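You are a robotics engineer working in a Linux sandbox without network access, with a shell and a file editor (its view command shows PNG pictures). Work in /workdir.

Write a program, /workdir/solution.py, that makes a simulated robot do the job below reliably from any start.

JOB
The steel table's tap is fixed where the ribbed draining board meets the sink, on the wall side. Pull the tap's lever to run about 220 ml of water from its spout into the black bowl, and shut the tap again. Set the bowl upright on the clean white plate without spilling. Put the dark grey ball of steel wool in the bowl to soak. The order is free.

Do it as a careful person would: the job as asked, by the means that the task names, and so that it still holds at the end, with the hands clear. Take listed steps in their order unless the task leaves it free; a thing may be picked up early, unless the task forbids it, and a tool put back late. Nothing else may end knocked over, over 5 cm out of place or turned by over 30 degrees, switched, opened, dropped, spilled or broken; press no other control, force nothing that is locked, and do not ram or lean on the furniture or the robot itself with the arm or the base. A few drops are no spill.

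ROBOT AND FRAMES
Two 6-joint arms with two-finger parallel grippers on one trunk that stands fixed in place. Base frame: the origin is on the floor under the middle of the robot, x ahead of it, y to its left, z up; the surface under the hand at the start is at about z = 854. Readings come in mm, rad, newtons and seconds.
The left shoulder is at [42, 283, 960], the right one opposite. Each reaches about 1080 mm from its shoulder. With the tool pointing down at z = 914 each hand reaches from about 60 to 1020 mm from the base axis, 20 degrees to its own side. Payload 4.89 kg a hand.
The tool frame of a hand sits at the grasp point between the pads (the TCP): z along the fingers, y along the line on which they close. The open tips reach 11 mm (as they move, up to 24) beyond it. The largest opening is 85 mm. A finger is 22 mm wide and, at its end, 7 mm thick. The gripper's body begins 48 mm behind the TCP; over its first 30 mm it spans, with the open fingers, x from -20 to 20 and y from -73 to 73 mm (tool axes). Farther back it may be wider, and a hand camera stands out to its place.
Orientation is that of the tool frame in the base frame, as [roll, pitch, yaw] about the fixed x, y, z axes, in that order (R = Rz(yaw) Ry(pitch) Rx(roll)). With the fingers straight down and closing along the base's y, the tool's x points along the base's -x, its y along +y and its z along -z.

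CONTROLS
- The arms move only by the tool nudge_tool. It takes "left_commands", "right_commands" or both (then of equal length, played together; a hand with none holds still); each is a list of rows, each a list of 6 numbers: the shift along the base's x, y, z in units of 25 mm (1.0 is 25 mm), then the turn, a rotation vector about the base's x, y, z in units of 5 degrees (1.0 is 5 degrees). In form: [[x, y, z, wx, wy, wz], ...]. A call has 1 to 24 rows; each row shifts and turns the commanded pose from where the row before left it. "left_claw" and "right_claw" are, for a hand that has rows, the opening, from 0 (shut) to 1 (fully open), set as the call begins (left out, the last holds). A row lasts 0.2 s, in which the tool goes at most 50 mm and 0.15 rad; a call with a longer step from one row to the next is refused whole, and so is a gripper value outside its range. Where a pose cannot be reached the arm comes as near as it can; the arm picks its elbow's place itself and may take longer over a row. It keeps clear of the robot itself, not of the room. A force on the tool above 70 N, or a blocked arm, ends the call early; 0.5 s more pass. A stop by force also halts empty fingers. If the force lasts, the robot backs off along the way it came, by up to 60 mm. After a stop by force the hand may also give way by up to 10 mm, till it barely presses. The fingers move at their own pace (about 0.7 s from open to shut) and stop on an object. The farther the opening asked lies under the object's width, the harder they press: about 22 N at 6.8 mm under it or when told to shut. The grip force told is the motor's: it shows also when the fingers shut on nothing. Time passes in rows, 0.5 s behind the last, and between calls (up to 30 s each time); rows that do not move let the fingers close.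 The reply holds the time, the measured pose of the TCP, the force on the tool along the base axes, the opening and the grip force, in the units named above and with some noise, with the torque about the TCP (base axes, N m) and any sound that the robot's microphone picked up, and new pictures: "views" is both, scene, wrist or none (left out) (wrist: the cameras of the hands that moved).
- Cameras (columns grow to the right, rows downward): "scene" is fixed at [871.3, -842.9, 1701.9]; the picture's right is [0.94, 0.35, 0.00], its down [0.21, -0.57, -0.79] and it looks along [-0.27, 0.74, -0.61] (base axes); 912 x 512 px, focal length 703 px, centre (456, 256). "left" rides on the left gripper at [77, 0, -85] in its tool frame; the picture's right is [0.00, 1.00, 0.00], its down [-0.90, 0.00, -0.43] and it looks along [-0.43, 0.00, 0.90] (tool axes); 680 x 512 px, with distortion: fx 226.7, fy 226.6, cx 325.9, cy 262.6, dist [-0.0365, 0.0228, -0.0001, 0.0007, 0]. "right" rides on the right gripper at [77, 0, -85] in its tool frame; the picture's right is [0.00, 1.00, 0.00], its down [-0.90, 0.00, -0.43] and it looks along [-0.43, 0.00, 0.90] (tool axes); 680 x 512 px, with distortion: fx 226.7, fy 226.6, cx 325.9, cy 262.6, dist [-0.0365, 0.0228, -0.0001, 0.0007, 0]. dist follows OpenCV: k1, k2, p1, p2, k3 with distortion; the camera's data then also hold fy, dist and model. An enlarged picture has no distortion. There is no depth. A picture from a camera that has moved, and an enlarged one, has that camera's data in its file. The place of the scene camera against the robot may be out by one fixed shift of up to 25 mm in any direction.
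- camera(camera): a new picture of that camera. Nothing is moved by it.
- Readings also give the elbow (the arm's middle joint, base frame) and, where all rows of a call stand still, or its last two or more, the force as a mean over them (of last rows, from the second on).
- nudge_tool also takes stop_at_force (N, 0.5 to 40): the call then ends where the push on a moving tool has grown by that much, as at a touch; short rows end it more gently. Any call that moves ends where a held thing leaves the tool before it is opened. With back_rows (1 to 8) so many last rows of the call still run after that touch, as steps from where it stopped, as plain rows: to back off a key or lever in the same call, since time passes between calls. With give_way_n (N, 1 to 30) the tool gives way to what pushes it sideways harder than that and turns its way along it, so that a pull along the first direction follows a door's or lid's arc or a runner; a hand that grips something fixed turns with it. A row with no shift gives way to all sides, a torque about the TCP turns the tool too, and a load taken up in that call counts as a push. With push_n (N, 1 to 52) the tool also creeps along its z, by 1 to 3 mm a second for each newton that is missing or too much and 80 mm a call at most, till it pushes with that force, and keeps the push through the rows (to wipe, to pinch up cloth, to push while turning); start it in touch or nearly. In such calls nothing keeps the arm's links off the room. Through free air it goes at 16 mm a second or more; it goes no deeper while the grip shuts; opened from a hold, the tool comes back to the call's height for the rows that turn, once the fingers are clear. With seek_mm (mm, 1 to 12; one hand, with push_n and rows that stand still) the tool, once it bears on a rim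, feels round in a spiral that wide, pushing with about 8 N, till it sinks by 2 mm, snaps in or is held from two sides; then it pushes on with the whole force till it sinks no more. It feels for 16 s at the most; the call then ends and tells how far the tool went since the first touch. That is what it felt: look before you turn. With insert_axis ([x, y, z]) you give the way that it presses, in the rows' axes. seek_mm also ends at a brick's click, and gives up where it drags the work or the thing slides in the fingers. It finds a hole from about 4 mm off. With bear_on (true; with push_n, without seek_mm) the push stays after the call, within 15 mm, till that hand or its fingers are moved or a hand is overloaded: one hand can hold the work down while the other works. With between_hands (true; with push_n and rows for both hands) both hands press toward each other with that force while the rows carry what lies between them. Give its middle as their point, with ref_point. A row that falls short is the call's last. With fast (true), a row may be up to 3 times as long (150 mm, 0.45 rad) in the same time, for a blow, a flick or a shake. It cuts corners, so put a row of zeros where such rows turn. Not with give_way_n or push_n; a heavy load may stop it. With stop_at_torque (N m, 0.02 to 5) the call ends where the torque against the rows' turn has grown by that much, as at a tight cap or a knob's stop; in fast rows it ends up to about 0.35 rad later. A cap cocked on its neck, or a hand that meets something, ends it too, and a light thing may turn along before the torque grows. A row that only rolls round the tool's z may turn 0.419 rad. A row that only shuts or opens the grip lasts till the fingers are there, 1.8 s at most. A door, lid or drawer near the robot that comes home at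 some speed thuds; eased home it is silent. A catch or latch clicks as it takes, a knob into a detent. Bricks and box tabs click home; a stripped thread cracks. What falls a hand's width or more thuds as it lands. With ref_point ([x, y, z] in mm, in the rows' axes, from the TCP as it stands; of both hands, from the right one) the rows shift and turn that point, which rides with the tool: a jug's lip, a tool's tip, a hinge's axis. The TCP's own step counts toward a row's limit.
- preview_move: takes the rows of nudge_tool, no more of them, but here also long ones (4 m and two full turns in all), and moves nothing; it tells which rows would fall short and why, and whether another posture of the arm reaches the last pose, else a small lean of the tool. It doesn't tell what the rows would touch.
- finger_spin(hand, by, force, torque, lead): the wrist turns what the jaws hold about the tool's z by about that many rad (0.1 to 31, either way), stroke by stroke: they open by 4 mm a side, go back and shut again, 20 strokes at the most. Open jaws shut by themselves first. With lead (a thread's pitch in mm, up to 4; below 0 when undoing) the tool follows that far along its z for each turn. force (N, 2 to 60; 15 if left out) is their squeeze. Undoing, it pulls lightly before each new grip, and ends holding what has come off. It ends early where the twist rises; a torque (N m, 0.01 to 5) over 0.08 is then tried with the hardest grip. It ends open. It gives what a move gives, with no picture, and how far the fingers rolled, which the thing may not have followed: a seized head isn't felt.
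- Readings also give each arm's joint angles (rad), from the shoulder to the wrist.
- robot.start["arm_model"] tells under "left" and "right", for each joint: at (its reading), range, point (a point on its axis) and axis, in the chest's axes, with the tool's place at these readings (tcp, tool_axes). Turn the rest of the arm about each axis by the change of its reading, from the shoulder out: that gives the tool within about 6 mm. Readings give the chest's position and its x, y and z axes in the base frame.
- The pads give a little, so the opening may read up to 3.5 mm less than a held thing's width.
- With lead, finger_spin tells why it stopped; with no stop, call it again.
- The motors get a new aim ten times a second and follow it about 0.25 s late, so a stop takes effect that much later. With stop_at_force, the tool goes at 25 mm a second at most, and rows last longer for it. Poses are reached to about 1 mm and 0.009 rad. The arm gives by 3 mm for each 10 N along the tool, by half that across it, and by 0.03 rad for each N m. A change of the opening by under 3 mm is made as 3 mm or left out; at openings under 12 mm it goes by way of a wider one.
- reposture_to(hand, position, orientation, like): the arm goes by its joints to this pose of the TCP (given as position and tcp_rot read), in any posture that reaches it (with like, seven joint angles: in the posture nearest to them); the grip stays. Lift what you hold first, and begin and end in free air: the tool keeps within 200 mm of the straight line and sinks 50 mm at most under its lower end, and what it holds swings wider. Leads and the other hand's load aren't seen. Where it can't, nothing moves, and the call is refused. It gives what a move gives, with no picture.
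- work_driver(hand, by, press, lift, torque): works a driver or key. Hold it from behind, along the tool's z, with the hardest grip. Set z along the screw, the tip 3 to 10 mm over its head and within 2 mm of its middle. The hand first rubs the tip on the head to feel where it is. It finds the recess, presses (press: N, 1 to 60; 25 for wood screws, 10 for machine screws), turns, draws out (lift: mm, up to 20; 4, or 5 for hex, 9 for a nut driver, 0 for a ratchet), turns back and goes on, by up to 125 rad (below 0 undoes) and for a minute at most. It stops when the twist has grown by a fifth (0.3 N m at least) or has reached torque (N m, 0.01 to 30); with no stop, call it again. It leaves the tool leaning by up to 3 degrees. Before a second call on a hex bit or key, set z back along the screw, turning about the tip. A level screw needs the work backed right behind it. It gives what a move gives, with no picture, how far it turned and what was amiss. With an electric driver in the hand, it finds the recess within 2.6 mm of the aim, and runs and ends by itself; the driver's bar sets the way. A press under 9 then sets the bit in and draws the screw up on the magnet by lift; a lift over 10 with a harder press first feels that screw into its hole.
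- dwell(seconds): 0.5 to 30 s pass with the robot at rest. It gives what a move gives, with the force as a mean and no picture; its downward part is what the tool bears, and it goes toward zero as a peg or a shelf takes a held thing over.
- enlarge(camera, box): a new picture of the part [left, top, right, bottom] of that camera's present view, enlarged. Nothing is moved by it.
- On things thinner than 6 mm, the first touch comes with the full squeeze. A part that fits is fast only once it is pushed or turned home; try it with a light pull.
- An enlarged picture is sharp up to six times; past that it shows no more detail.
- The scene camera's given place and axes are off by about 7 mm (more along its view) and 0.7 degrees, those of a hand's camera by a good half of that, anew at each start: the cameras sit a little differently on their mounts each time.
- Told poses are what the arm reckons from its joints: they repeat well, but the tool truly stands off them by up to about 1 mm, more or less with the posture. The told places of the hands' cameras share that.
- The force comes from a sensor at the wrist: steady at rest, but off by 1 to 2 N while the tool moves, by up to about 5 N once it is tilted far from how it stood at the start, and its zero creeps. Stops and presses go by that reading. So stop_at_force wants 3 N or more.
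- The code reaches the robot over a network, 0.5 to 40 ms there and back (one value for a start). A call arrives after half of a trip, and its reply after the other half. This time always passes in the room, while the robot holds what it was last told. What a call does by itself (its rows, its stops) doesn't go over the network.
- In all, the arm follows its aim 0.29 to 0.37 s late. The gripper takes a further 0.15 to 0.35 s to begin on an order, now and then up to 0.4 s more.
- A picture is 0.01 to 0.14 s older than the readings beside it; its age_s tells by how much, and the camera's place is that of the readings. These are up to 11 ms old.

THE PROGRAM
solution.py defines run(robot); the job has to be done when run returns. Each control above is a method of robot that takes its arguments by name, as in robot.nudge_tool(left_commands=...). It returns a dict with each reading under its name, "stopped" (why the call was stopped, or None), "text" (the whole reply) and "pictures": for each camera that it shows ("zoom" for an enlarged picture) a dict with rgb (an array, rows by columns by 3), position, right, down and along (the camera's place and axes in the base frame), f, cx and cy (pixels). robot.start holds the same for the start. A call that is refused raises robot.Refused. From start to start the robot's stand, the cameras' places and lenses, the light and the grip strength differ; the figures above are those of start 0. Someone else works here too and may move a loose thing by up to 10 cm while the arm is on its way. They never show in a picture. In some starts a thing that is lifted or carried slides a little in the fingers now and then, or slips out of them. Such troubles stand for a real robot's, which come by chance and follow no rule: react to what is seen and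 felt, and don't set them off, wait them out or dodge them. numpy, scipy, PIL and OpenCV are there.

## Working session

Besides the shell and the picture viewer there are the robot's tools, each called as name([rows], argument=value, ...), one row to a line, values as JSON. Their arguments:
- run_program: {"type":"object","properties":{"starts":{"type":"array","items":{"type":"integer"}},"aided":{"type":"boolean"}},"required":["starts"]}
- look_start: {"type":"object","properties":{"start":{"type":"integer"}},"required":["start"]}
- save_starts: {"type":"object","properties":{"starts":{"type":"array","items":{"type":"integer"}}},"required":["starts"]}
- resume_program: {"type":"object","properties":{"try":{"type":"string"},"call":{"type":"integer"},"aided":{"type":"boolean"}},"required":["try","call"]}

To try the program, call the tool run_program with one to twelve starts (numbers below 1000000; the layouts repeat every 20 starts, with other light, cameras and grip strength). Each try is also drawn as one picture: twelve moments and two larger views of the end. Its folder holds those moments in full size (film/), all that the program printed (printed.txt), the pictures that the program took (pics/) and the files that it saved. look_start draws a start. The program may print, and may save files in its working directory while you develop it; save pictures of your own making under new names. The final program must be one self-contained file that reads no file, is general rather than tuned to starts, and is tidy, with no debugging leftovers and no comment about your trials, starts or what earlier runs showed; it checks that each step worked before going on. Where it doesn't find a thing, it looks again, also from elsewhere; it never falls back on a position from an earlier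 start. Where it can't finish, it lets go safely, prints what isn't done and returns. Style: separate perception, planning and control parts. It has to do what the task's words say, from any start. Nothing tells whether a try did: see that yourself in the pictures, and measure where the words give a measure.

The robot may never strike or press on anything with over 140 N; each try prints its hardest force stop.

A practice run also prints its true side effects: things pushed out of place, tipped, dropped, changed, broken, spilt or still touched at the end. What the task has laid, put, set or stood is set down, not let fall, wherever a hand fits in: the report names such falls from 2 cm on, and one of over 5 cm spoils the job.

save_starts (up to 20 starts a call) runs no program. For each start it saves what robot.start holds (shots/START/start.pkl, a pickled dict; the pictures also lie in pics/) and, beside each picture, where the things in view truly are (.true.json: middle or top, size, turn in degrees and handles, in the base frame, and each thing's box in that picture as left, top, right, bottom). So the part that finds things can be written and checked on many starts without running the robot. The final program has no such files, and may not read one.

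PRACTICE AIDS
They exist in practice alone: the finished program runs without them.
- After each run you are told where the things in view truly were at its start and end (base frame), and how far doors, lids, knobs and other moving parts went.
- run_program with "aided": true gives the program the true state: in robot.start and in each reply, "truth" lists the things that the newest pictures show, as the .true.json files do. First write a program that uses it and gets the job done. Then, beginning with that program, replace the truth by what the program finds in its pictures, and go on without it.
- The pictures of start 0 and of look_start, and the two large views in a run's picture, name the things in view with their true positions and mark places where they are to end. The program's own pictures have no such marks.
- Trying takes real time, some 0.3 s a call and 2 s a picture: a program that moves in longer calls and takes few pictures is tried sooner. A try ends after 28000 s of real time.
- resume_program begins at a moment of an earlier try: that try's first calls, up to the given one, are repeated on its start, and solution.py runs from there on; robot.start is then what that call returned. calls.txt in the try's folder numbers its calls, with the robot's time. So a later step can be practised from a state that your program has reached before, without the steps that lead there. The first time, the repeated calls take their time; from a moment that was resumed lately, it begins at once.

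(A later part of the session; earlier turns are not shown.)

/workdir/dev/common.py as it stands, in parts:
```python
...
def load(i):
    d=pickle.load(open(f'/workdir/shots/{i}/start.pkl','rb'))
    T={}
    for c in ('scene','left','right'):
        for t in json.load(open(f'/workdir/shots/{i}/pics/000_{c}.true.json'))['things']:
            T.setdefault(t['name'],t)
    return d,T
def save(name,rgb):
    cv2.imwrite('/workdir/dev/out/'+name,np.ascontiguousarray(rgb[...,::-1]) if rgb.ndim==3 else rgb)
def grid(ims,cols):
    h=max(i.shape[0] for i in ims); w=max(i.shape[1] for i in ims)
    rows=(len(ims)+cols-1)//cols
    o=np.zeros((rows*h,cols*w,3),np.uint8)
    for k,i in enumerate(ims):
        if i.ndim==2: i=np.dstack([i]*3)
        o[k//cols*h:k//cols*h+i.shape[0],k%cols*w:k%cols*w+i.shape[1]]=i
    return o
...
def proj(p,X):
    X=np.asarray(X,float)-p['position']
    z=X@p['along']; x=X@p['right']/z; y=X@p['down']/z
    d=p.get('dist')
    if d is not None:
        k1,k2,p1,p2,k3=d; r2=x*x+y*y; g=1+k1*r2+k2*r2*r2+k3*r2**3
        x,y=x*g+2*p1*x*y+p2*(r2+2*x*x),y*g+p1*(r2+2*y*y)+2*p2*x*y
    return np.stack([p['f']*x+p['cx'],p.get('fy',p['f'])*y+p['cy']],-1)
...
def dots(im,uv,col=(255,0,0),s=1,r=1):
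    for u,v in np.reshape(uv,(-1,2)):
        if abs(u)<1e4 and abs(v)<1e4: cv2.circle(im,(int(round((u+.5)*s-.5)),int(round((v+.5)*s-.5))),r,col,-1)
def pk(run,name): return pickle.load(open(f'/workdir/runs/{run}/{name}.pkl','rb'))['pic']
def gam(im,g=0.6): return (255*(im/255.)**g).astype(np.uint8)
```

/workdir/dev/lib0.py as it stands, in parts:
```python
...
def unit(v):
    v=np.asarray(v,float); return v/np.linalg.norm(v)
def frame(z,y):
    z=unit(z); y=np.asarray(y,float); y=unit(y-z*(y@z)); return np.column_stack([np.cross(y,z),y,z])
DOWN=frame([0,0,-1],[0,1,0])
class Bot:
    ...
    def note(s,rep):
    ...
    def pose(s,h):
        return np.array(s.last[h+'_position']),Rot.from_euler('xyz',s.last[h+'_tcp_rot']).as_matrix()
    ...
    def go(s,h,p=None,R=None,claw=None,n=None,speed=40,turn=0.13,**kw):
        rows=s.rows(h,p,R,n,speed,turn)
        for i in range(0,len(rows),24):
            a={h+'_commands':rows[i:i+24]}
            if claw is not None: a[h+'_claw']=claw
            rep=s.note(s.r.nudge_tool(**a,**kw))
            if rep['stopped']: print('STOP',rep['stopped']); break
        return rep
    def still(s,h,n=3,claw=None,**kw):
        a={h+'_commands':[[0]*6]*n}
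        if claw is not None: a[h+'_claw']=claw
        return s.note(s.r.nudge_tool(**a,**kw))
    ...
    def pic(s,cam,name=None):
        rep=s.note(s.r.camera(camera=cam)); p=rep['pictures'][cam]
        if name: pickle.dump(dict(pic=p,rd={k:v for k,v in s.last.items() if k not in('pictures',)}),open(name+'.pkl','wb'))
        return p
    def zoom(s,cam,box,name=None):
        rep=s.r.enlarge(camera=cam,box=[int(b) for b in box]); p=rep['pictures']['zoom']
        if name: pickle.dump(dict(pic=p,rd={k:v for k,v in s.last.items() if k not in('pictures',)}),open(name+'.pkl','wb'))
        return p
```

resume_program(try="005_start7", call=26, aided=true)

```text
start 7: the program ran to its end; ended at 63 s after 24 calls; force stops 0; side effects: tap lever is still touched; black bowl is still touched; picture: runs/006_start7/film.png
truly, at the start (base frame, mm): plastic bowl middle [660.0, -100.0, 887.0], turned -90.0 degrees; side plate middle [790.0, -240.0, 864.0], turned -90.0 degrees; steel scourer middle [570.0, -290.0, 871.0], turned -90.0 degrees; paint flake middle [579.0, -212.0, 856.0], turned -69.0 degrees; paint flake middle [642.0, -216.0, 861.0], turned -16.0 degrees; plastic scraper middle [664.0, -422.0, 864.0], turned -74.0 degrees; spray button middle [734.0, 137.0, 1018.0], slid to -0.0 (shut 0.0, open 3.0)
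truly, at the end (base frame, mm): plastic bowl middle [754.0, 135.0, 896.0], turned -88.0 degrees; side plate middle [790.0, -240.0, 864.0], turned -90.0 degrees; steel scourer middle [570.0, -290.0, 871.0], turned -90.0 degrees; tap lever middle [855.0, -14.0, 949.0], turned to -0.0 degrees (shut 0.0, open 24.0); spray button middle [734.0, 137.0, 1018.0], slid to -0.0 (shut 0.0, open 3.0); paint flake middle [890.0, -33.0, 852.0], turned -58.0 degrees; spray spout middle [821.0, 69.0, 1171.0], turned to -0.0 degrees (shut 0.0, open 75.0); paint flake middle [642.0, -216.0, 861.0], turned -16.0 degrees; paint flake middle [579.0, -212.0, 856.0], turned -69.0 degrees; small ladle middle [713.0, -455.0, 883.0], turned -72.0 degrees; spray bottle middle [980.0, -424.0, 983.0], turned -90.0 degrees; large ladle middle [774.0, -477.0, 891.0], turned -72.0 degrees; plastic scraper middle [664.0, -422.0, 864.0], turned -74.0 degrees
truly, parts that move: spray button slides from 0 (shut) to 3 (open) mm: -0 at the start, -0 to -0 on the way, -0 at the end; spray spout turns from 0 (shut) to 75 (open) degrees: -0 at the start, -0 to -0 on the way, -0 at the end; tap lever turns from 0 (shut) to 24 (open) degrees: -0 at the start, -0 to 6.8 on the way, -0 at the end
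41.5 [0.09, 0.12, -1.55] [0.0, 0.03, -0.02] [682.8, 178.1, 928.0] 2.8 21.2 [754.0, 134.0, 890.0] 4
42.5 [0.1, 0.14, -1.57] [-0.03, 0.05, -0.04] [682.8, 178.1, 928.0] 2.8 21.8 [754.0, 134.0, 890.0] 4
44.5 [0.1, 0.13, -1.56] [0.0, 0.02, -0.02] [682.9, 178.1, 927.9] 2.8 20.9 [754.0, 134.0, 890.0] 4
45.5 [0.13, 0.12, -1.61] [0.01, 0.04, -0.04] [682.9, 178.1, 927.9] 2.8 21.7 [754.0, 134.0, 889.0] 4
46.6 [0.12, 0.16, -1.61] [0.06, 0.03, -0.01] [682.9, 178.1, 927.8] 2.8 21.5 [754.0, 134.0, 889.0] 4
47.6 [0.11, 0.15, -1.61] [0.02, 0.08, -0.03] [682.9, 178.1, 927.8] 2.8 22.1 [754.0, 134.0, 889.0] 4
48.6 [0.11, 0.13, -1.6] [0.02, 0.09, -0.03] [682.9, 178.1, 927.7] 2.8 21.3 [754.0, 134.0, 889.0] 4
49.6 [0.09, 0.13, -1.62] [0.04, 0.08, -0.02] [682.9, 178.1, 927.7] 2.8 21.6 [754.0, 134.0, 889.0] 4
50.6 [0.13, 0.15, -1.62] [0.04, 0.1, -0.02] [682.9, 178.1, 927.6] 2.8 21.7 [754.0, 135.0, 888.0] 4
51.6 [0.07, 0.15, -1.58] [0.04, 0.12, -0.03] [682.9, 178.1, 927.5] 2.8 22.1 [754.0, 135.0, 888.0] 4
52.6 [0.09, 0.13, -1.59] [0.09, 0.13, -0.02] [682.9, 178.1, 927.5] 3.2 21.4 [754.0, 135.0, 888.0] 4
53.6 [0.08, 0.16, -1.58] [0.08, 0.12, -0.02] [682.9, 178.2, 927.7] 3.2 21.9 [754.0, 135.0, 888.0] 4
55.6 [0.17, 0.04, -1.53] [0.08, 0.15, -0.03] [682.9, 178.2, 927.7] 3.2 21.7 [754.0, 135.0, 888.0] 4
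56.6 [0.18, 0.08, -1.55] [0.06, 0.17, -0.04] [682.9, 178.2, 927.7] 3.2 21.8 [754.0, 135.0, 888.0] 4
58.7 [0.45, -0.22, -4.77] [0.13, 0.17, 0.0] [683.0, 178.3, 930.5] 3.2 21.7 [754.0, 135.0, 890.0] 4
60.7 [-0.16, 0.12, -4.73] [0.06, 0.08, -0.01] [683.1, 178.1, 933.6] 3.2 22.0 [754.0, 135.0, 893.0] 4
62.8 [0.12, 0.24, -4.73] [0.05, 0.11, -0.03] [683.2, 178.2, 936.4] 3.2 21.3 [754.0, 135.0, 896.0] 4
```

```bash
cd /workdir/dev; cat > e4.py <<'E'
def run(robot):
    b=Bot(robot)
    off=np.array([100,-150,0]); P=off+[768,145,939.]; ax=unit([-.55,.83,0])
    def log(tag=''):
        r=b.note(robot.dwell(seconds=.5))
        print(tag,r['time'],r['left_mean force'],r['left_position'])
    def turn(deg,n=2):
        p,_=b.pose('right')
        r=b.note(robot.nudge_tool(right_commands=[[0,0,0]+list(ax*deg/5/n)]*n,ref_point=list(P-p)))
    def mv(x,y,z): b.note(robot.nudge_tool(left_commands=[[x/25,y/25,z/25,0,0,0]])); log(str((x,y,z)))
    log()
    for d in (3,3,-3,-3,3,-3,1,1,1,-1,-1,-1): mv(0,0,d)
    mv(5,0,0);mv(-5,0,0);mv(0,5,0);mv(0,-5,0)
    for d in (3,-3):
        mv(0,0,d); turn(7)
        for k in range(4): log('  flow')
        turn(-7.5); log('  shut'); log('  shut')
    for d in (3,-3,3,-3): mv(0,0,d)
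E
cat lib0.py e4.py > ../solution.py
```

```text
(no output)
```

resume_program(try="005_start7", call=26)

```text
start 7: the program ran to its end; ended at 98 s after 61 calls; force stops 0; side effects: tap lever is still touched; black bowl is still touched; picture: runs/007_start7/film.png
truly, at the start (base frame, mm): plastic bowl middle [660.0, -100.0, 887.0], turned -90.0 degrees; side plate middle [790.0, -240.0, 864.0], turned -90.0 degrees; steel scourer middle [570.0, -290.0, 871.0], turned -90.0 degrees; paint flake middle [579.0, -212.0, 856.0], turned -69.0 degrees; paint flake middle [642.0, -216.0, 861.0], turned -16.0 degrees; plastic scraper middle [664.0, -422.0, 864.0], turned -74.0 degrees; spray button middle [734.0, 137.0, 1018.0], slid to -0.0 (shut 0.0, open 3.0)
truly, at the end (base frame, mm): plastic bowl middle [753.0, 134.0, 888.0], turned -88.0 degrees; side plate middle [790.0, -240.0, 864.0], turned -90.0 degrees; steel scourer middle [570.0, -290.0, 871.0], turned -90.0 degrees; tap lever middle [855.0, -14.0, 949.0], turned to -0.0 degrees (shut 0.0, open 24.0); spray button middle [734.0, 137.0, 1018.0], slid to -0.0 (shut 0.0, open 3.0); paint flake middle [890.0, -33.0, 852.0], turned -58.0 degrees; spray spout middle [821.0, 69.0, 1171.0], turned to -0.0 degrees (shut 0.0, open 75.0); paint flake middle [642.0, -216.0, 861.0], turned -16.0 degrees; paint flake middle [579.0, -212.0, 856.0], turned -69.0 degrees; small ladle middle [713.0, -455.0, 883.0], turned -72.0 degrees; spray bottle middle [980.0, -424.0, 983.0], turned -90.0 degrees; large ladle middle [774.0, -477.0, 891.0], turned -72.0 degrees; plastic scraper middle [664.0, -422.0, 864.0], turned -74.0 degrees
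truly, parts that move: spray button slides from 0 (shut) to 3 (open) mm: -0 at the start, -0 to -0 on the way, -0 at the end; tap lever turns from 0 (shut) to 24 (open) degrees: 0 at the start, 0 to 6.8 on the way, -0 at the end; spray spout turns from 0 (shut) to 75 (open) degrees: -0 at the start, -0 to -0 on the way, -0 at the end
 41.5 [0.09, 0.11, -1.55] [682.8, 178.1, 928.0]
(0, 0, 3) 43.3 [0.15, 0.02, -3.13] [682.7, 178.2, 931.6]
(0, 0, 3) 45.1 [0.12, 0.26, -3.57] [683.0, 178.3, 934.1]
(0, 0, -3) 47.0 [0.13, 0.23, -2.86] [683.1, 178.2, 932.0]
(0, 0, -3) 48.8 [0.29, -0.02, -2.49] [683.0, 178.3, 928.4]
(0, 0, 3) 50.6 [0.1, 0.05, -2.89] [683.4, 177.6, 931.1]
(0, 0, -3) 52.4 [-0.09, -0.28, -2.73] [683.3, 177.6, 928.6]
(0, 0, 1) 54.3 [0.05, -0.21, -2.78] [683.4, 177.6, 929.3]
(0, 0, 1) 56.1 [-0.11, -0.14, -2.92] [683.6, 177.7, 930.7]
(0, 0, 1) 57.9 [0.11, -0.08, -3.14] [683.5, 177.8, 931.1]
(0, 0, -1) 59.8 [0.05, -0.12, -3.16] [683.5, 177.8, 930.7]
(0, 0, -1) 61.6 [-0.02, -0.25, -3.13] [683.5, 177.9, 929.3]
(0, 0, -1) 63.4 [-0.03, -0.26, -3.14] [683.5, 177.9, 928.7]
(5, 0, 0) 65.3 [-0.06, -0.28, -2.45] [688.1, 178.1, 928.1]
(-5, 0, 0) 67.1 [0.55, -0.32, -2.51] [683.1, 177.9, 928.6]
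(0, 5, 0) 68.9 [0.55, -0.47, -2.5] [683.0, 182.7, 928.4]
(0, -5, 0) 70.8 [0.76, 0.63, -2.48] [683.2, 178.4, 927.9]
(0, 0, 3) 72.6 [0.24, -0.19, -2.94] [683.0, 178.2, 931.7]
  flow 74.7 [0.04, -0.09, -3.05] [683.1, 178.3, 931.6]
  flow 75.7 [0.09, -0.1, -3.23] [683.1, 178.3, 931.5]
  flow 76.7 [0.06, -0.1, -3.4] [683.1, 178.3, 931.5]
  flow 77.7 [0.04, -0.09, -3.59] [683.1, 178.3, 931.4]
  shut 79.8 [0.06, -0.31, -3.88] [683.1, 178.1, 931.4]
  shut 80.8 [0.09, -0.28, -3.89] [683.1, 178.1, 931.4]
(0, 0, -3) 82.6 [0.02, -0.15, -3.29] [683.2, 178.1, 928.8]
  flow 84.6 [-0.2, 0.02, -3.8] [683.0, 178.1, 928.4]
  flow 85.6 [-0.18, 0.04, -3.99] [683.1, 178.0, 928.3]
  flow 86.6 [-0.18, 0.01, -4.15] [683.1, 178.0, 928.3]
  flow 87.6 [-0.19, 0.01, -4.32] [683.1, 178.0, 928.2]
  shut 89.7 [-0.17, -0.01, -4.51] [683.1, 178.1, 928.2]
  shut 90.7 [-0.2, 0.0, -4.52] [683.1, 178.1, 928.2]
(0, 0, 3) 92.5 [0.24, 0.2, -4.83] [683.2, 178.1, 931.0]
(0, 0, -3) 94.3 [-0.15, -0.33, -4.2] [683.4, 178.3, 928.3]
(0, 0, 3) 96.1 [-0.05, -0.32, -4.6] [683.4, 178.0, 931.4]
(0, 0, -3) 98.0 [-0.12, -0.03, -4.11] [682.7, 177.6, 928.2]
```

```bash
cd /workdir/dev; cat > e4.py <<'E'
def run(robot):
    b=Bot(robot); b.pic('left')
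    def log(tag=''):
        r=b.note(robot.dwell(seconds=.5)); t=b.truth['plastic bowl']; p,R=b.pose('left')
        print(tag,r['left_mean force'],r['left_wrist_torque'],r['left_position'],r['left_opening'],R.T@(t['centre']-p),t['tilt'])
    def mv(x,y,z,n=1): b.note(robot.nudge_tool(left_commands=[[x/25/n,y/25/n,z/25/n,0,0,0]]*n)); log(str((x,y,z)))
    log()
    mv(0,5,0);mv(0,-5,0);mv(0,0,-3);mv(0,0,-3);mv(0,0,-10);mv(0,0,10);mv(0,0,3);mv(0,0,3);mv(0,0,3);mv(0,0,3);mv(0,0,-6); mv(0,0,-20);mv(0,0,20)
E
cat lib0.py e4.py > ../solution.py
```

```text
(no output)
```

resume_program(try="005_start7", call=26, aided=true)

```text
start 7: the program ran to its end; ended at 65 s after 28 calls; force stops 0; side effects: tap lever is still touched; black bowl is still touched; picture: runs/008_start7/film.png
truly, at the start (base frame, mm): plastic bowl middle [660.0, -100.0, 887.0], turned -90.0 degrees; side plate middle [790.0, -240.0, 864.0], turned -90.0 degrees; steel scourer middle [570.0, -290.0, 871.0], turned -90.0 degrees; paint flake middle [579.0, -212.0, 856.0], turned -69.0 degrees; paint flake middle [642.0, -216.0, 861.0], turned -16.0 degrees; plastic scraper middle [664.0, -422.0, 864.0], turned -74.0 degrees; spray button middle [734.0, 137.0, 1018.0], slid to -0.0 (shut 0.0, open 3.0)
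truly, at the end (base frame, mm): plastic bowl middle [755.0, 134.0, 887.0], turned -88.0 degrees; side plate middle [790.0, -240.0, 864.0], turned -90.0 degrees; steel scourer middle [570.0, -290.0, 871.0], turned -90.0 degrees; tap lever middle [855.0, -14.0, 949.0], turned to -0.0 degrees (shut 0.0, open 24.0); spray button middle [734.0, 137.0, 1018.0], slid to -0.0 (shut 0.0, open 3.0); paint flake middle [890.0, -33.0, 852.0], turned -58.0 degrees; spray spout middle [821.0, 69.0, 1171.0], turned to -0.0 degrees (shut 0.0, open 75.0); paint flake middle [642.0, -216.0, 861.0], turned -16.0 degrees; paint flake middle [579.0, -212.0, 856.0], turned -69.0 degrees; small ladle middle [713.0, -455.0, 883.0], turned -72.0 degrees; spray bottle middle [980.0, -424.0, 983.0], turned -90.0 degrees; large ladle middle [774.0, -477.0, 891.0], turned -72.0 degrees; plastic scraper middle [664.0, -422.0, 864.0], turned -74.0 degrees
truly, parts that move: spray button slides from 0 (shut) to 3 (open) mm: -0 at the start, -0 to -0 on the way, -0 at the end; tap lever turns from 0 (shut) to 24 (open) degrees: 0 at the start, 0 to 0 on the way, -0 at the end; spray spout turns from 0 (shut) to 75 (open) degrees: -0 at the start, -0 to -0 on the way, -0 at the end
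 [0.08, 0.12, -1.55] [0.0, 0.02, -0.03] [682.8, 178.1, 928.0] 2.8 [  2.44 -63.48  66.5 ] 4
(0, 5, 0) [0.3, -0.27, -1.22] [0.05, 0.04, 0.0] [683.1, 182.9, 928.7] 2.8 [  2.42 -62.89  67.01] 4
(0, -5, 0) [-0.01, 0.52, -1.97] [-0.05, -0.01, -0.02] [682.7, 177.9, 928.4] 2.8 [  2.22 -63.32  66.87] 4
(0, 0, -3) [0.13, 0.38, -1.56] [-0.06, -0.01, -0.02] [682.5, 178.1, 925.9] 2.8 [  2.29 -63.39  67.43] 4
(0, 0, -3) [0.36, 0.01, -1.45] [0.02, 0.1, 0.0] [682.8, 178.1, 922.1] 2.8 [  2.4  -63.45  66.59] 4
(0, 0, -10) [-0.03, -0.12, -1.24] [0.03, -0.02, 0.03] [682.7, 178.1, 912.8] 2.8 [  2.36 -63.26  67.28] 4
(0, 0, 10) [-0.12, -0.47, -1.98] [0.05, -0.03, 0.03] [682.9, 178.2, 922.4] 2.8 [  2.54 -63.3   66.86] 4
(0, 0, 3) [0.0, -0.1, -1.96] [0.03, -0.01, -0.01] [683.3, 177.7, 925.6] 2.8 [  2.31 -62.67  66.82] 4
(0, 0, 3) [0.06, -0.46, -1.67] [0.08, 0.04, 0.0] [682.9, 177.6, 928.4] 2.8 [  2.02 -63.02  66.75] 4
(0, 0, 3) [0.29, -0.29, -3.21] [0.02, -0.01, 0.0] [683.2, 177.7, 932.0] 2.8 [  2.26 -62.6   67.22] 4
(0, 0, 3) [-0.31, -0.21, -3.45] [0.01, -0.03, 0.0] [683.5, 177.8, 934.7] 2.8 [  2.5  -62.52  66.87] 4
(0, 0, -6) [0.17, 0.09, -2.29] [0.0, 0.08, 0.01] [683.1, 177.8, 928.8] 2.8 [  2.3  -62.8   67.09] 4
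(0, 0, -20) [0.19, -0.09, -2.02] [0.01, 0.02, 0.03] [683.3, 177.8, 908.8] 2.8 [  1.95 -62.33  70.13] 4
(0, 0, 20) [-0.06, 0.04, -2.71] [0.0, 0.0, -0.01] [682.9, 178.1, 928.7] 2.8 [  2.   -62.82  70.22] 4
```

```bash
cd /workdir/dev; python3 -c "
from common import *
from scipy.spatial.transform import Rotation as Rot
ims=[]
for i,h in ((0,'right'),(4,'left')):
    d,T=load(i); p=d['pictures'][h]; R=Rot.from_euler('xyz',d[h+'_tcp_rot']).as_matrix(); t=np.array(d[h+'_position'])
    print(R.T@(p['position']-t), R.T@p['right'],R.T@p['along'])
    im=cv2.resize(gam(p['rgb'],.6),None,fx=3,fy=3,interpolation=cv2.INTER_CUBIC)
    for s in (-1,1):
        pts=[[x,s*y,z] for x in (-11,11) for y in (42.5,49.5) for z in (11,-26)]
        dots(im,proj(p,t+np.array(pts)@R.T),s=3,r=2)
    ims.append(im[860:1536,200:1800])
save('a.png',grid(ims,1))
"
```

```text
[ 76.15   0.87 -84.33] [0. 1. 0.] [-0.43 -0.    0.9 ]
[ 77.5   1.  -85.5] [-0.  1. -0.] [-0.43  0.    0.9 ]
```

View /workdir/dev/out/a.png

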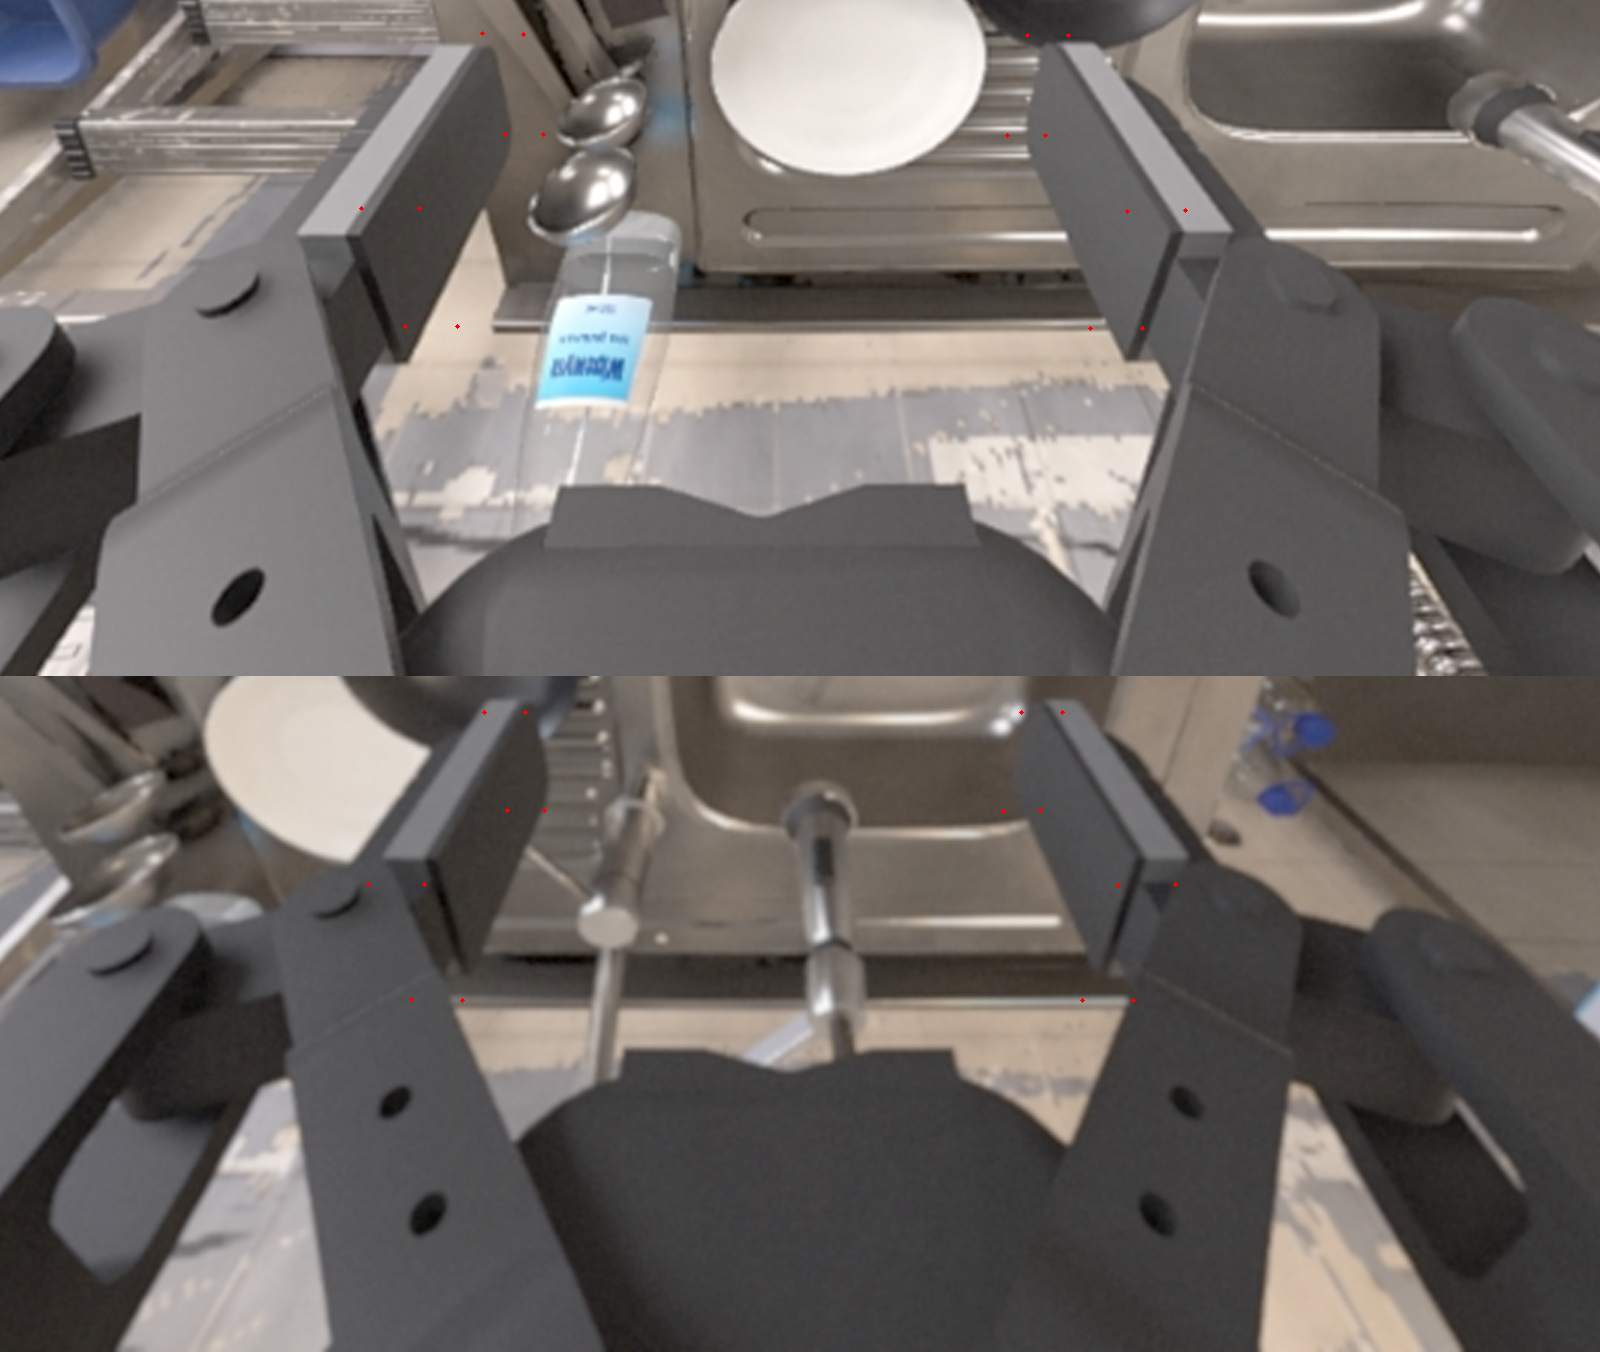

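```bash
cd /workdir/dev; cat > e5.py <<'E'
Z=np.array([0,0,1.])
def aim(b,h,cam,target,name,zoom=None,spin=0):
    # put the camera at cam so that target lies a little above the picture's centre
    d=unit(np.subtract(target,cam)); y=unit(np.cross(Z,d)) if abs(d[2])<0.98 else np.array([0,1.,0])
    y=Rot.from_rotvec(d*spin).apply(y)
    z=Rot.from_rotvec(y*np.radians(25.5-12)).apply(d); R=frame(z,y)
    b.go(h,np.array(cam)-R@[77,0,-85],R); b.still(h,2); p=b.pic(h,name)
    if zoom:
        X=np.array(target)-p['position']; u=p['cx']+p['f']*(X@p['right'])/(X@p['along']); v=p['cy']+p['f']*(X@p['down'])/(X@p['along'])
        b.zoom(h,[u-zoom*1.33,v-zoom,u+zoom*1.33,v+zoom],name+'z')
def run(robot):
    b=Bot(robot); h='right'
    b.go('left',[400,450,1200])
    k=0
    for pos,yaw in (([620,-40,1120],0),([600,-60,1080],1.0),([600,-20,1100],-1.0),([560,-20,1060],-1.9),([600,-100,1180],1.8)):
        b.go(h,pos,Rot.from_rotvec(Z*yaw).as_matrix()@DOWN); b.still(h,2); b.pic(h,'cal%d'%k); k+=1
    b.go(h,[520,-60,1150],DOWN)
    T=[740,125,925]
    aim(b,h,[560,10,1060],T,'tap0',70)
    aim(b,h,[610,40,1130],T,'tap1',70)
    aim(b,h,[640,-70,1080],T,'tap2',70)
    aim(b,h,[520,110,1040],T,'tap3',70)
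    aim(b,h,[450,0,1100],[740,200,1030],'tap4',130)
    aim(b,h,[430,200,1080],[700,230,1020],'tap5',130)
    aim(b,h,[420,-120,1000],[560,50,890],'bowl0',110)
    aim(b,h,[330,40,960],[560,50,890],'bowl1',90)
E
cat lib0.py e5.py > ../solution.py
```

```text
(no output)
```

run_program(starts=[0])

```text
start 0: the program ran to its end; ended at 61 s after 51 calls; force stops 0; side effects: none; picture: runs/009_start0/film.png
truly, at the start (base frame, mm): plastic bowl middle [560.0, 50.0, 887.0], turned -90.0 degrees; side plate middle [690.0, -90.0, 864.0], turned -90.0 degrees; steel scourer middle [470.0, -140.0, 871.0], turned -90.0 degrees; spray spout middle [721.0, 219.0, 1171.0], turned to -0.0 degrees (shut 0.0, open 75.0); spray button middle [634.0, 287.0, 1018.0], slid to -0.0 (shut 0.0, open 3.0); paint flake middle [479.0, -62.0, 856.0], turned -69.0 degrees; paint flake middle [542.0, -66.0, 861.0], turned -16.0 degrees; plastic scraper middle [564.0, -271.0, 864.0], turned -74.0 degrees; tap lever middle [755.0, 136.0, 949.0], turned to -0.0 degrees (shut 0.0, open 24.0); paint flake middle [481.0, 32.0, 853.0], turned -94.0 degrees; small ladle middle [613.0, -305.0, 883.0], turned -72.0 degrees
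truly, at the end (base frame, mm): plastic bowl middle [560.0, 50.0, 887.0], turned -90.0 degrees; side plate middle [690.0, -90.0, 864.0], turned -90.0 degrees; steel scourer middle [470.0, -140.0, 871.0], turned -90.0 degrees; paint flake middle [481.0, 32.0, 853.0], turned -94.0 degrees; paint flake middle [479.0, -62.0, 856.0], turned -69.0 degrees; paint flake middle [542.0, -66.0, 861.0], turned -16.0 degrees; spray button middle [634.0, 287.0, 1018.0], slid to -0.0 (shut 0.0, open 3.0); tap lever middle [755.0, 136.0, 949.0], turned to -0.0 degrees (shut 0.0, open 24.0); plastic scraper middle [564.0, -271.0, 864.0], turned -74.0 degrees; spray spout middle [721.0, 219.0, 1171.0], turned to -0.0 degrees (shut 0.0, open 75.0); paint flake middle [790.0, 117.0, 852.0], turned -58.0 degrees; small ladle middle [613.0, -305.0, 883.0], turned -72.0 degrees
truly, parts that move: spray spout turns from 0 (shut) to 75 (open) degrees: -0 at the start, -0 to -0 on the way, -0 at the end; spray button slides from 0 (shut) to 3 (open) mm: -0 at the start, -0 to -0 on the way, -0 at the end; tap lever turns from 0 (shut) to 24 (open) degrees: -0 at the start, -0 to -0 on the way, -0 at the end; spray trigger turns from 0 (shut) to 20 (open) degrees: -0 at the start, -0 to -0 on the way, -0 at the end
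```

```bash
cd /workdir/dev; cat > fit0.py <<'E'
from common import *
from scipy.spatial.transform import Rotation as Rot
from scipy.optimize import least_squares, minimize
Z=np.array([0,0,1.])
def load_pk(run,name):
    d=pickle.load(open(f'/workdir/runs/{run}/{name}.pkl','rb')); return d
def tool(rd,h): return np.array(rd[h+'_position']),Rot.from_euler('xyz',rd[h+'_tcp_rot']).as_matrix()
def corrected(p,c):
    """c: shift (camera axes, mm) and rotation (camera axes, deg)"""
    A=np.column_stack([p['right'],p['down'],p['along']]); A=Rot.from_matrix(A).as_matrix()
    B=A@Rot.from_rotvec(np.radians(c[3:6])).as_matrix()
    q=dict(p); q['position']=p['position']+A@c[:3]; q['right'],q['down'],q['along']=B.T; return q
def grads(p,s):
    k=('g',s)
    if k not in p:
        g=cv2.GaussianBlur(p['rgb'].astype(np.float32).mean(2),(0,0),s)
        gx=cv2.Sobel(g,cv2.CV_32F,1,0)/8; gy=cv2.Sobel(g,cv2.CV_32F,0,1)/8
        n=cv2.GaussianBlur(np.hypot(gx,gy),(0,0),2*s+1)+1.0/s
        p[k]=np.dstack([gx/n,gy/n])
    return p[k]
def samp(img,uv):
    uv=uv.astype(np.float32).reshape(1,-1,2); return cv2.remap(img,uv[...,0],uv[...,1],cv2.INTER_LINEAR)[0]
def edge_offsets(p,X,T,rng,s=1.0,sign=None):
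    """for each model point: the image normal and the nearest strong edge point"""
    uv=proj(p,X); t=proj(p,X+T*0.5)-uv; t/=np.linalg.norm(t,axis=1,keepdims=True); n=np.stack([-t[:,1],t[:,0]],1)
    ds=np.arange(-rng,rng+.01,.25); P=uv[:,None]+ds[None,:,None]*n[:,None]
    G=np.concatenate([samp(grads(p,s),P[i:i+100]) for i in range(0,len(P),100)]).reshape(len(X),len(ds),2)
    a=(G*n[:,None]).sum(2); b=(G*t[:,None]).sum(2)
    if sign is None: a=abs(a)
    else: a=np.where(sign[:,None]==0,abs(a),a*sign[:,None])
    sc=(a-abs(b))*np.exp(-.5*(ds/rng)**2)
    k=sc.argmax(1); w=sc.max(1).clip(0,2)
    front=(X-p['position'])@p['along']>20
    return uv+ds[k,None]*n,n,w*front*(k>0)*(k<len(ds)-1)
def ring(c,r,n=120):
    a=np.linspace(0,2*np.pi,n,endpoint=False); return np.array(c,float)+r*np.stack([np.cos(a),np.sin(a),0*a],1),np.stack([-np.sin(a),np.cos(a),0*a],1)
def fit(items,x0,rngs=(8,5,3,2,2),prior=None,s=1.0):
    """items(x) -> list of (pic, X, T, sign)"""
    x=np.array(x0,float)
    for rng in rngs:
        M=[edge_offsets(p,X,T,rng*(p['f']/227)**.7,s,sg) for p,X,T,sg in items(x)]
        def res(y):
            r=[((proj(p,X)-e)*n).sum(1)*w*(227/p['f'])**.5 for (p,X,T,sg),(e,n,w) in zip(items(y),M)]
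            if prior is not None: r.append(prior(y))
            return np.concatenate(r)
        o=least_squares(res,x,loss='soft_l1' if rng>3 else 'cauchy',f_scale=rng/4); x=o.x
    return x,np.median(abs(o.fun[o.fun!=0]))
E
cat > cal.py <<'E'
from fit0 import *
P=[load_pk('009_start0','cal%d'%k)['pic'] for k in range(5)]+[load_pk('009_start0',n)['pic'] for n in ('bowl0','bowl1','tap1','tap2')]
for p in P: grads(p,1.0)
def items(x):
    o=[]
    for p in P:
        q=corrected(p,x[:6])
        for c,r in (([690,-90,873.5+x[6]],99.3+x[7]),([560,50,919+x[8]],83+x[9])):
            X,T=ring(c,r); o.append((q,X,T,None))
    return o
x,e=fit(items,np.zeros(10),(10,8,5,3,2,2)); print(x,e); np.save('cal0r.npy',x[:6])
ims=[]
it=items(x)
for k in range(9):
    im=gam(P[k]['rgb'],.7).copy()
    for q,X,T,_ in it[2*k:2*k+2]: dots(im,proj(q,X[::2]),r=1)
    ims.append(cv2.resize(im,None,fx=.75,fy=.75,interpolation=cv2.INTER_AREA))
save('a.png',grid(ims,3))
E
python3 cal.py
```

```text
[ 1.57  4.11  9.54  0.4   0.07  0.4   1.67  0.73  0.38 -0.06] 0.5353132679719321
```

View /workdir/dev/out/a.png

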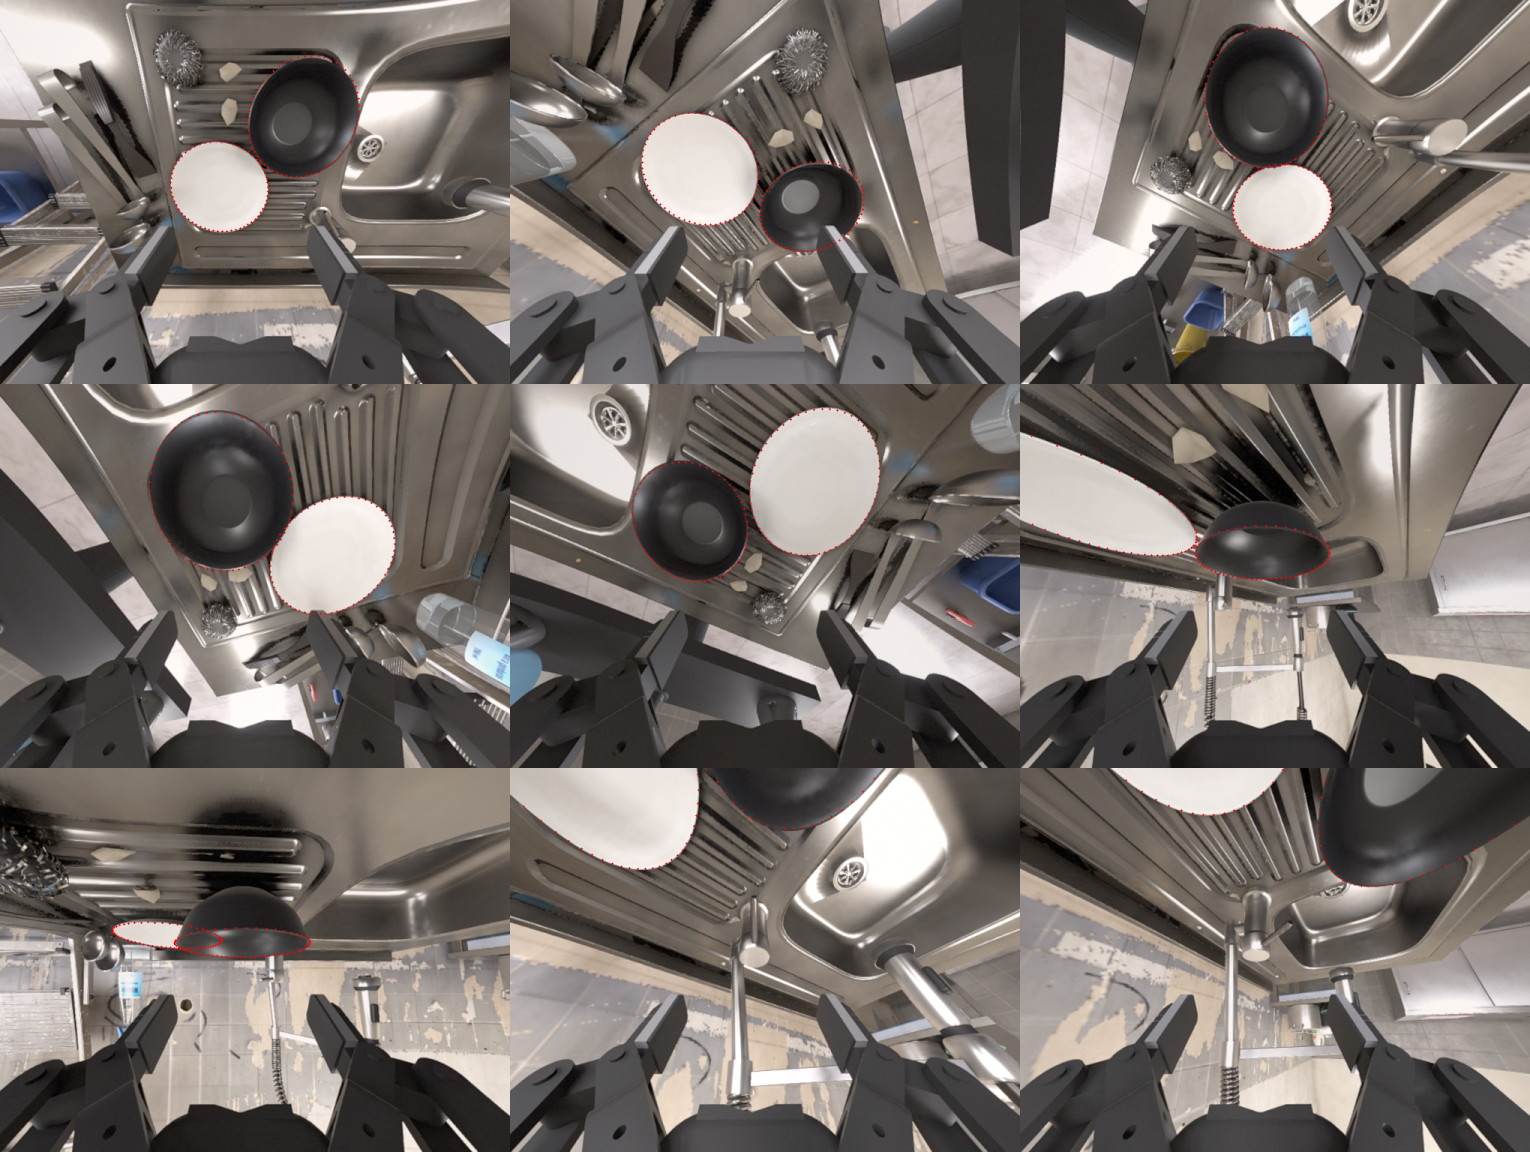

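```bash
cd /workdir/dev; cat > g1.py <<'E'
from fit0 import *
c=np.load('cal0r.npy')
for n in ['cal0','cal1','cal3','tap0','bowl1']:
    d=load_pk('009_start0',n); t,R=tool(d['rd'],'right'); p=d['pic']; print(n,R.T@(p['position']-t),1000*R.T@p['right'],1000*R.T@p['along'])
d,T=load(0); p=corrected(d['pictures']['right'],c); t,R=tool(d,'right')
def bp(u,v,x):
    uv=[(u+200+.5)/3-.5,(v+860+.5)/3-.5]; r=R.T@ray(p,uv)[0]; o=R.T@(p['position']-t); return o+r*(x-o[0])/r[0]
for name,x,pts in [('strip',11,[(438,45),(476,45),(349,236),(301,235),(1098,43),(1061,43),(1183,233),(1231,233)]),('far',-11,[(510,135),(408,360),(1028,135),(1126,360)]),
  ('knuckle',19.5,[(306,255),(335,390),(400,650),(165,300),(140,500),(110,522),(238,596),(1225,252),(1190,385),(1115,650),(1378,330),(1380,495),(1408,520),(1273,590)]),
  ('palm',17.5,[(562,487),(660,487),(762,517),(865,485),(965,485),(545,547),(980,547)]),('palm',30,[(562,487),(660,487),(762,517),(865,485),(965,485),(545,547),(980,547)])]:
    print(name,[tuple(bp(u,v,x).round(1).tolist()[1:]) for u,v in pts])
E
python3 g1.py
```

```text
cal0 [ 75.9    0.52 -84.2 ] [   1.79 1000.      1.01] [-430.     -0.21  902.8 ]
cal1 [ 75.74  -0.36 -84.05] [   0.12 1000.03    1.69] [-430.12   -1.41  902.74]
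cal3 [ 77.75   0.54 -84.15] [  0.13 999.96  -0.41] [-430.92    0.49  902.38]
tap0 [ 76.15   0.04 -83.61] [  1.57 999.95   1.42] [-429.63   -0.63  903.07]
bowl1 [ 76.69   0.75 -83.54] [   1.38 1000.03    1.76] [-430.88   -1.05  902.4 ]
strip [(-47.9, 5.2), (-42.2, 5.2), (-41.7, -28.6), (-46.8, -28.5), (49.1, 4.9), (43.6, 5.0), (43.4, -28.7), (48.3, -28.8)]
far [(-43.0, 10.7), (-41.6, -27.5), (43.9, 10.1), (42.8, -27.8)]
knuckle [(-37.8, -37.8), (-28.7, -48.7), (-17.5, -61.5), (-46.3, -41.8), (-36.7, -54.7), (-37.5, -55.7), (-27.5, -59.2), (39.9, -37.9), (30.9, -48.6), (19.6, -61.6), (47.1, -44.7), (38.7, -54.8), (39.3, -56.0), (29.3, -59.2)]
palm [(-11.8, -53.6), (-5.4, -53.6), (1.2, -55.2), (7.8, -53.6), (14.2, -53.6), (-11.9, -56.7), (14.3, -56.8)]
palm [(-8.3, -59.5), (-3.5, -59.5), (1.5, -60.7), (6.5, -59.4), (11.3, -59.5), (-8.4, -61.8), (11.4, -61.8)]
```

```bash
cd /workdir/dev; cat > p0.py <<'E'
from collections import namedtuple
import cv2
import numpy as np
from scipy.spatial.transform import Rotation

UP = np.array([0.0, 0.0, 1.0])
Pose = namedtuple("Pose", "at axes")
Outline = namedtuple("Outline", "points tangents polarity")

def unit(v):
    v = np.asarray(v, float)
    return v / np.linalg.norm(v, axis=-1, keepdims=True)

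def turn(rotvec):
    return Rotation.from_rotvec(rotvec).as_matrix()

def sample(image, pixels):
    flat = pixels.reshape(-1, 2).astype(np.float32)
    rows = np.pad(flat, ((0, -len(flat) % 1024), (0, 0))).reshape(-1, 1024, 2)
    values = cv2.remap(image, rows, None, cv2.INTER_LINEAR)
    return values.reshape(-1, *image.shape[2:])[:len(flat)].reshape(*pixels.shape[:-1], *image.shape[2:])

class View:
    def __init__(self, picture, pose):
        self.picture, self.pose = picture, pose
        self.grey = picture["rgb"].astype(np.float32).mean(axis=2)
        self.clear = np.ones_like(self.grey)
        self._slopes = {}
    def project(self, points):
        p = self.picture
        local = (points - self.pose.at) @ self.pose.axes
        depth = np.maximum(local[..., 2], 1e-3)
        x, y = local[..., 0] / depth, local[..., 1] / depth
        x = np.where(depth > 20, x, 9.0).clip(-9, 9); y = y.clip(-9, 9)
        k1, k2, p1, p2, k3 = p.get("dist", np.zeros(5))
        r2 = x * x + y * y
        gain = 1 + r2 * (k1 + r2 * (k2 + r2 * k3))
        u = x * gain + 2 * p1 * x * y + p2 * (r2 + 2 * x * x)
        v = y * gain + 2 * p2 * x * y + p1 * (r2 + 2 * y * y)
        return np.stack([p["f"] * u + p["cx"], p.get("fy", p["f"]) * v + p["cy"]], -1)
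    def slopes(self, blur):
        if blur not in self._slopes:
            soft = cv2.GaussianBlur(self.grey, (0, 0), blur)
            slope = np.dstack(np.gradient(soft)[::-1])
            around = cv2.GaussianBlur(np.linalg.norm(slope, axis=2), (0, 0), 2 * blur + 1)
            self._slopes[blur] = (slope * (self.clear / (2.5 * around + 1.0 / blur))[..., None]).astype(np.float32)
        return self._slopes[blur]
    def support(self, outline, blur):
        pixels = self.project(outline.points)
        along = self.project(outline.points + outline.tangents) - pixels
        along /= np.linalg.norm(along, axis=-1, keepdims=True) + 1e-9
        slope = sample(self.slopes(blur), pixels)
        across = slope[..., 1] * along[..., 0] - slope[..., 0] * along[..., 1]
        across = np.where(outline.polarity == 0, np.abs(across), across * outline.polarity)
        return np.maximum(across, 0) - np.abs((slope * along).sum(-1))

def maximise(score, start, spread, blurs, tries=300):
    random = np.random.default_rng(0)
    middle, scatter = np.array(start, float), np.diag(np.square(spread, dtype=float))
    for blur in blurs:
        for _ in range(4):
            trials = random.multivariate_normal(middle, scatter, tries)
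            best = trials[np.argsort(-score(trials, blur))[:tries // 10]]
            scatter = 0.2 * scatter + (best - middle).T @ (best - middle) / len(best) * 0.8
            middle = best.mean(axis=0)
    return middle, float(score(middle[None], blurs[-1])[0])

CAMERA_MOUNT = Pose(np.array([77.0, 0.0, -85.0]), np.column_stack([[0,1,0],[-0.9028,0,-0.4301],[-0.4301,0,0.9028]]))
E
cat > g2.py <<'E'
from common import *
from p0 import *
import sys,time
# edges of the open gripper on its +y side: from, to, polarity
def gripper_outline(E):
    P,T,S=[],[],[]
    for a,b,s,n in E:
        a=np.array(a,float);b=np.array(b,float)
        for m in (1,-1):
            M=np.array([1,m,1]); k=(np.arange(n)+.5)/n
            P.append((a+k[:,None]*(b-a))*M); T.append(np.tile(unit(b-a)*M*.5,(n,1))); S.append(np.full(n,s*m))
    return Outline(np.concatenate(P),np.concatenate(T),np.concatenate(S))
E=[((11,42.7,-27),(11,42.7,4),1,10),((11,48.0,-27),(11,48.0,4),0,4),((11,43,-28.6),(11,47.5,-28.6),-1,3),((11,43,5.1),(11,48,5.1),0,2),
   ((-11,42.4,-26),(-11,42.4,6),-1,10),((19.5,29.8,-48.7),(19.5,18.5,-61.5),0,8),
   ((17.5,6.6,-53.6),(17.5,13,-53.6),-1,5),((17.5,0,-55.2),(17.5,6.6,-53.6),-1,4),((17.5,13,-53.6),(17.5,13,-55.5),1,2),
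   ((19.5,46.5,-43),(19.5,37.7,-54.7),0,4)]
def calibrate(pic,O,rotw=0.004):
    v=View(pic,Pose(np.zeros(3),np.eye(3)))
    def mount(x): return CAMERA_MOUNT.at+x[:,:3]@CAMERA_MOUNT.axes.T, CAMERA_MOUNT.axes@turn(np.radians(x[:,3:]))
    def score(x,blur):
        at,ax=mount(x)
        return v.support(Outline((O.points-at[:,None])@ax,O.tangents@ax,O.polarity),blur).mean(1)-rotw*(x[:,3:]**2).sum(1)/0.16
    x,s=maximise(score,np.zeros(6),[4,4,6,.3,.3,.3],(5,3,1.8,1.2,1.2),600)
    at,ax=mount(x[None]); return Pose(at[0],ax[0]),x,s
if __name__=='__main__':
  O=gripper_outline(E); ims=[]; X=[]
  for i in range(20):
    d,T=load(i)
    for h in ('left','right'):
        t0=time.time(); m,x,s=calibrate(d['pictures'][h],O); X.append(x)
        if i<8 or s<.45: print(i,h,x,round(s,2),round(time.time()-t0,2))
        if (i,h) in ((0,'right'),(4,'left')):
            v=View(d['pictures'][h],m); im=cv2.resize(gam(v.picture['rgb']),None,fx=2,fy=2,interpolation=cv2.INTER_CUBIC); su=v.support(O,1.2)
            for uv,q in zip(v.project(O.points),su): dots(im,uv,(0,255,0) if q>.2 else (255,0,0),2,2)
            ims.append(im[560:,100:1250])
  print(np.mean(X,0),np.std(X,0)); save('a.png',grid(ims,1))
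E
python3 g2.py
```

```text
0 left [-1.06  1.56  3.34  0.12 -0.18  0.3 ] 0.52 0.45
0 right [ 1.04  5.05 10.8   0.56  0.28  0.13] 0.59 0.28
1 left [ 4.49  0.5   2.57  0.22  0.7  -0.17] 0.52 0.38
1 right [ 0.03  1.69  4.11 -0.07  0.21 -0.13] 0.58 0.39
2 left [-1.04  4.76 -1.99 -0.24 -0.21 -0.06] 0.44 0.34
2 right [-0.07  0.63  1.7   0.77 -0.46  0.3 ] 0.52 0.37
3 left [ 2.88 -0.56 -2.77  0.43  0.   -0.11] 0.54 0.31
3 right [ 0.76  3.25  2.75  0.2   0.75 -0.03] 0.54 0.28
4 left [-0.95  5.13  0.8  -0.    0.08 -0.1 ] 0.56 0.38
4 right [-0.12  2.2   4.63 -0.18 -0.26 -0.07] 0.59 0.37
5 left [ 1.26  4.67 -2.1  -0.28  0.1   0.16] 0.38 0.35
5 right [-1.52 -5.42  3.52  0.2  -0.13  0.06] 0.55 0.35
6 left [-1.7   4.64  1.14  0.08 -0.38  0.07] 0.53 0.36
6 right [ 5.67  4.56 -0.11 -0.52  0.36 -0.46] 0.45 0.28
7 left [ 2.64  1.17 -0.67  0.21  0.4  -0.14] 0.51 0.37
7 right [ 1.94  1.42  1.38 -0.09  0.63 -0.4 ] 0.55 0.36
9 left [ 2.19  5.35 -1.48 -0.19  0.29 -0.06] 0.41 0.31
17 right [ 2.89  2.57 -3.33 -0.31  0.06 -0.17] 0.4 0.37
19 left [-1.59  4.19  4.11  0.31 -0.57 -0.24] 0.42 0.24
[ 0.39  1.45  1.54  0.12  0.09 -0.04] [2.21 2.37 4.3  0.3  0.33 0.24]
```

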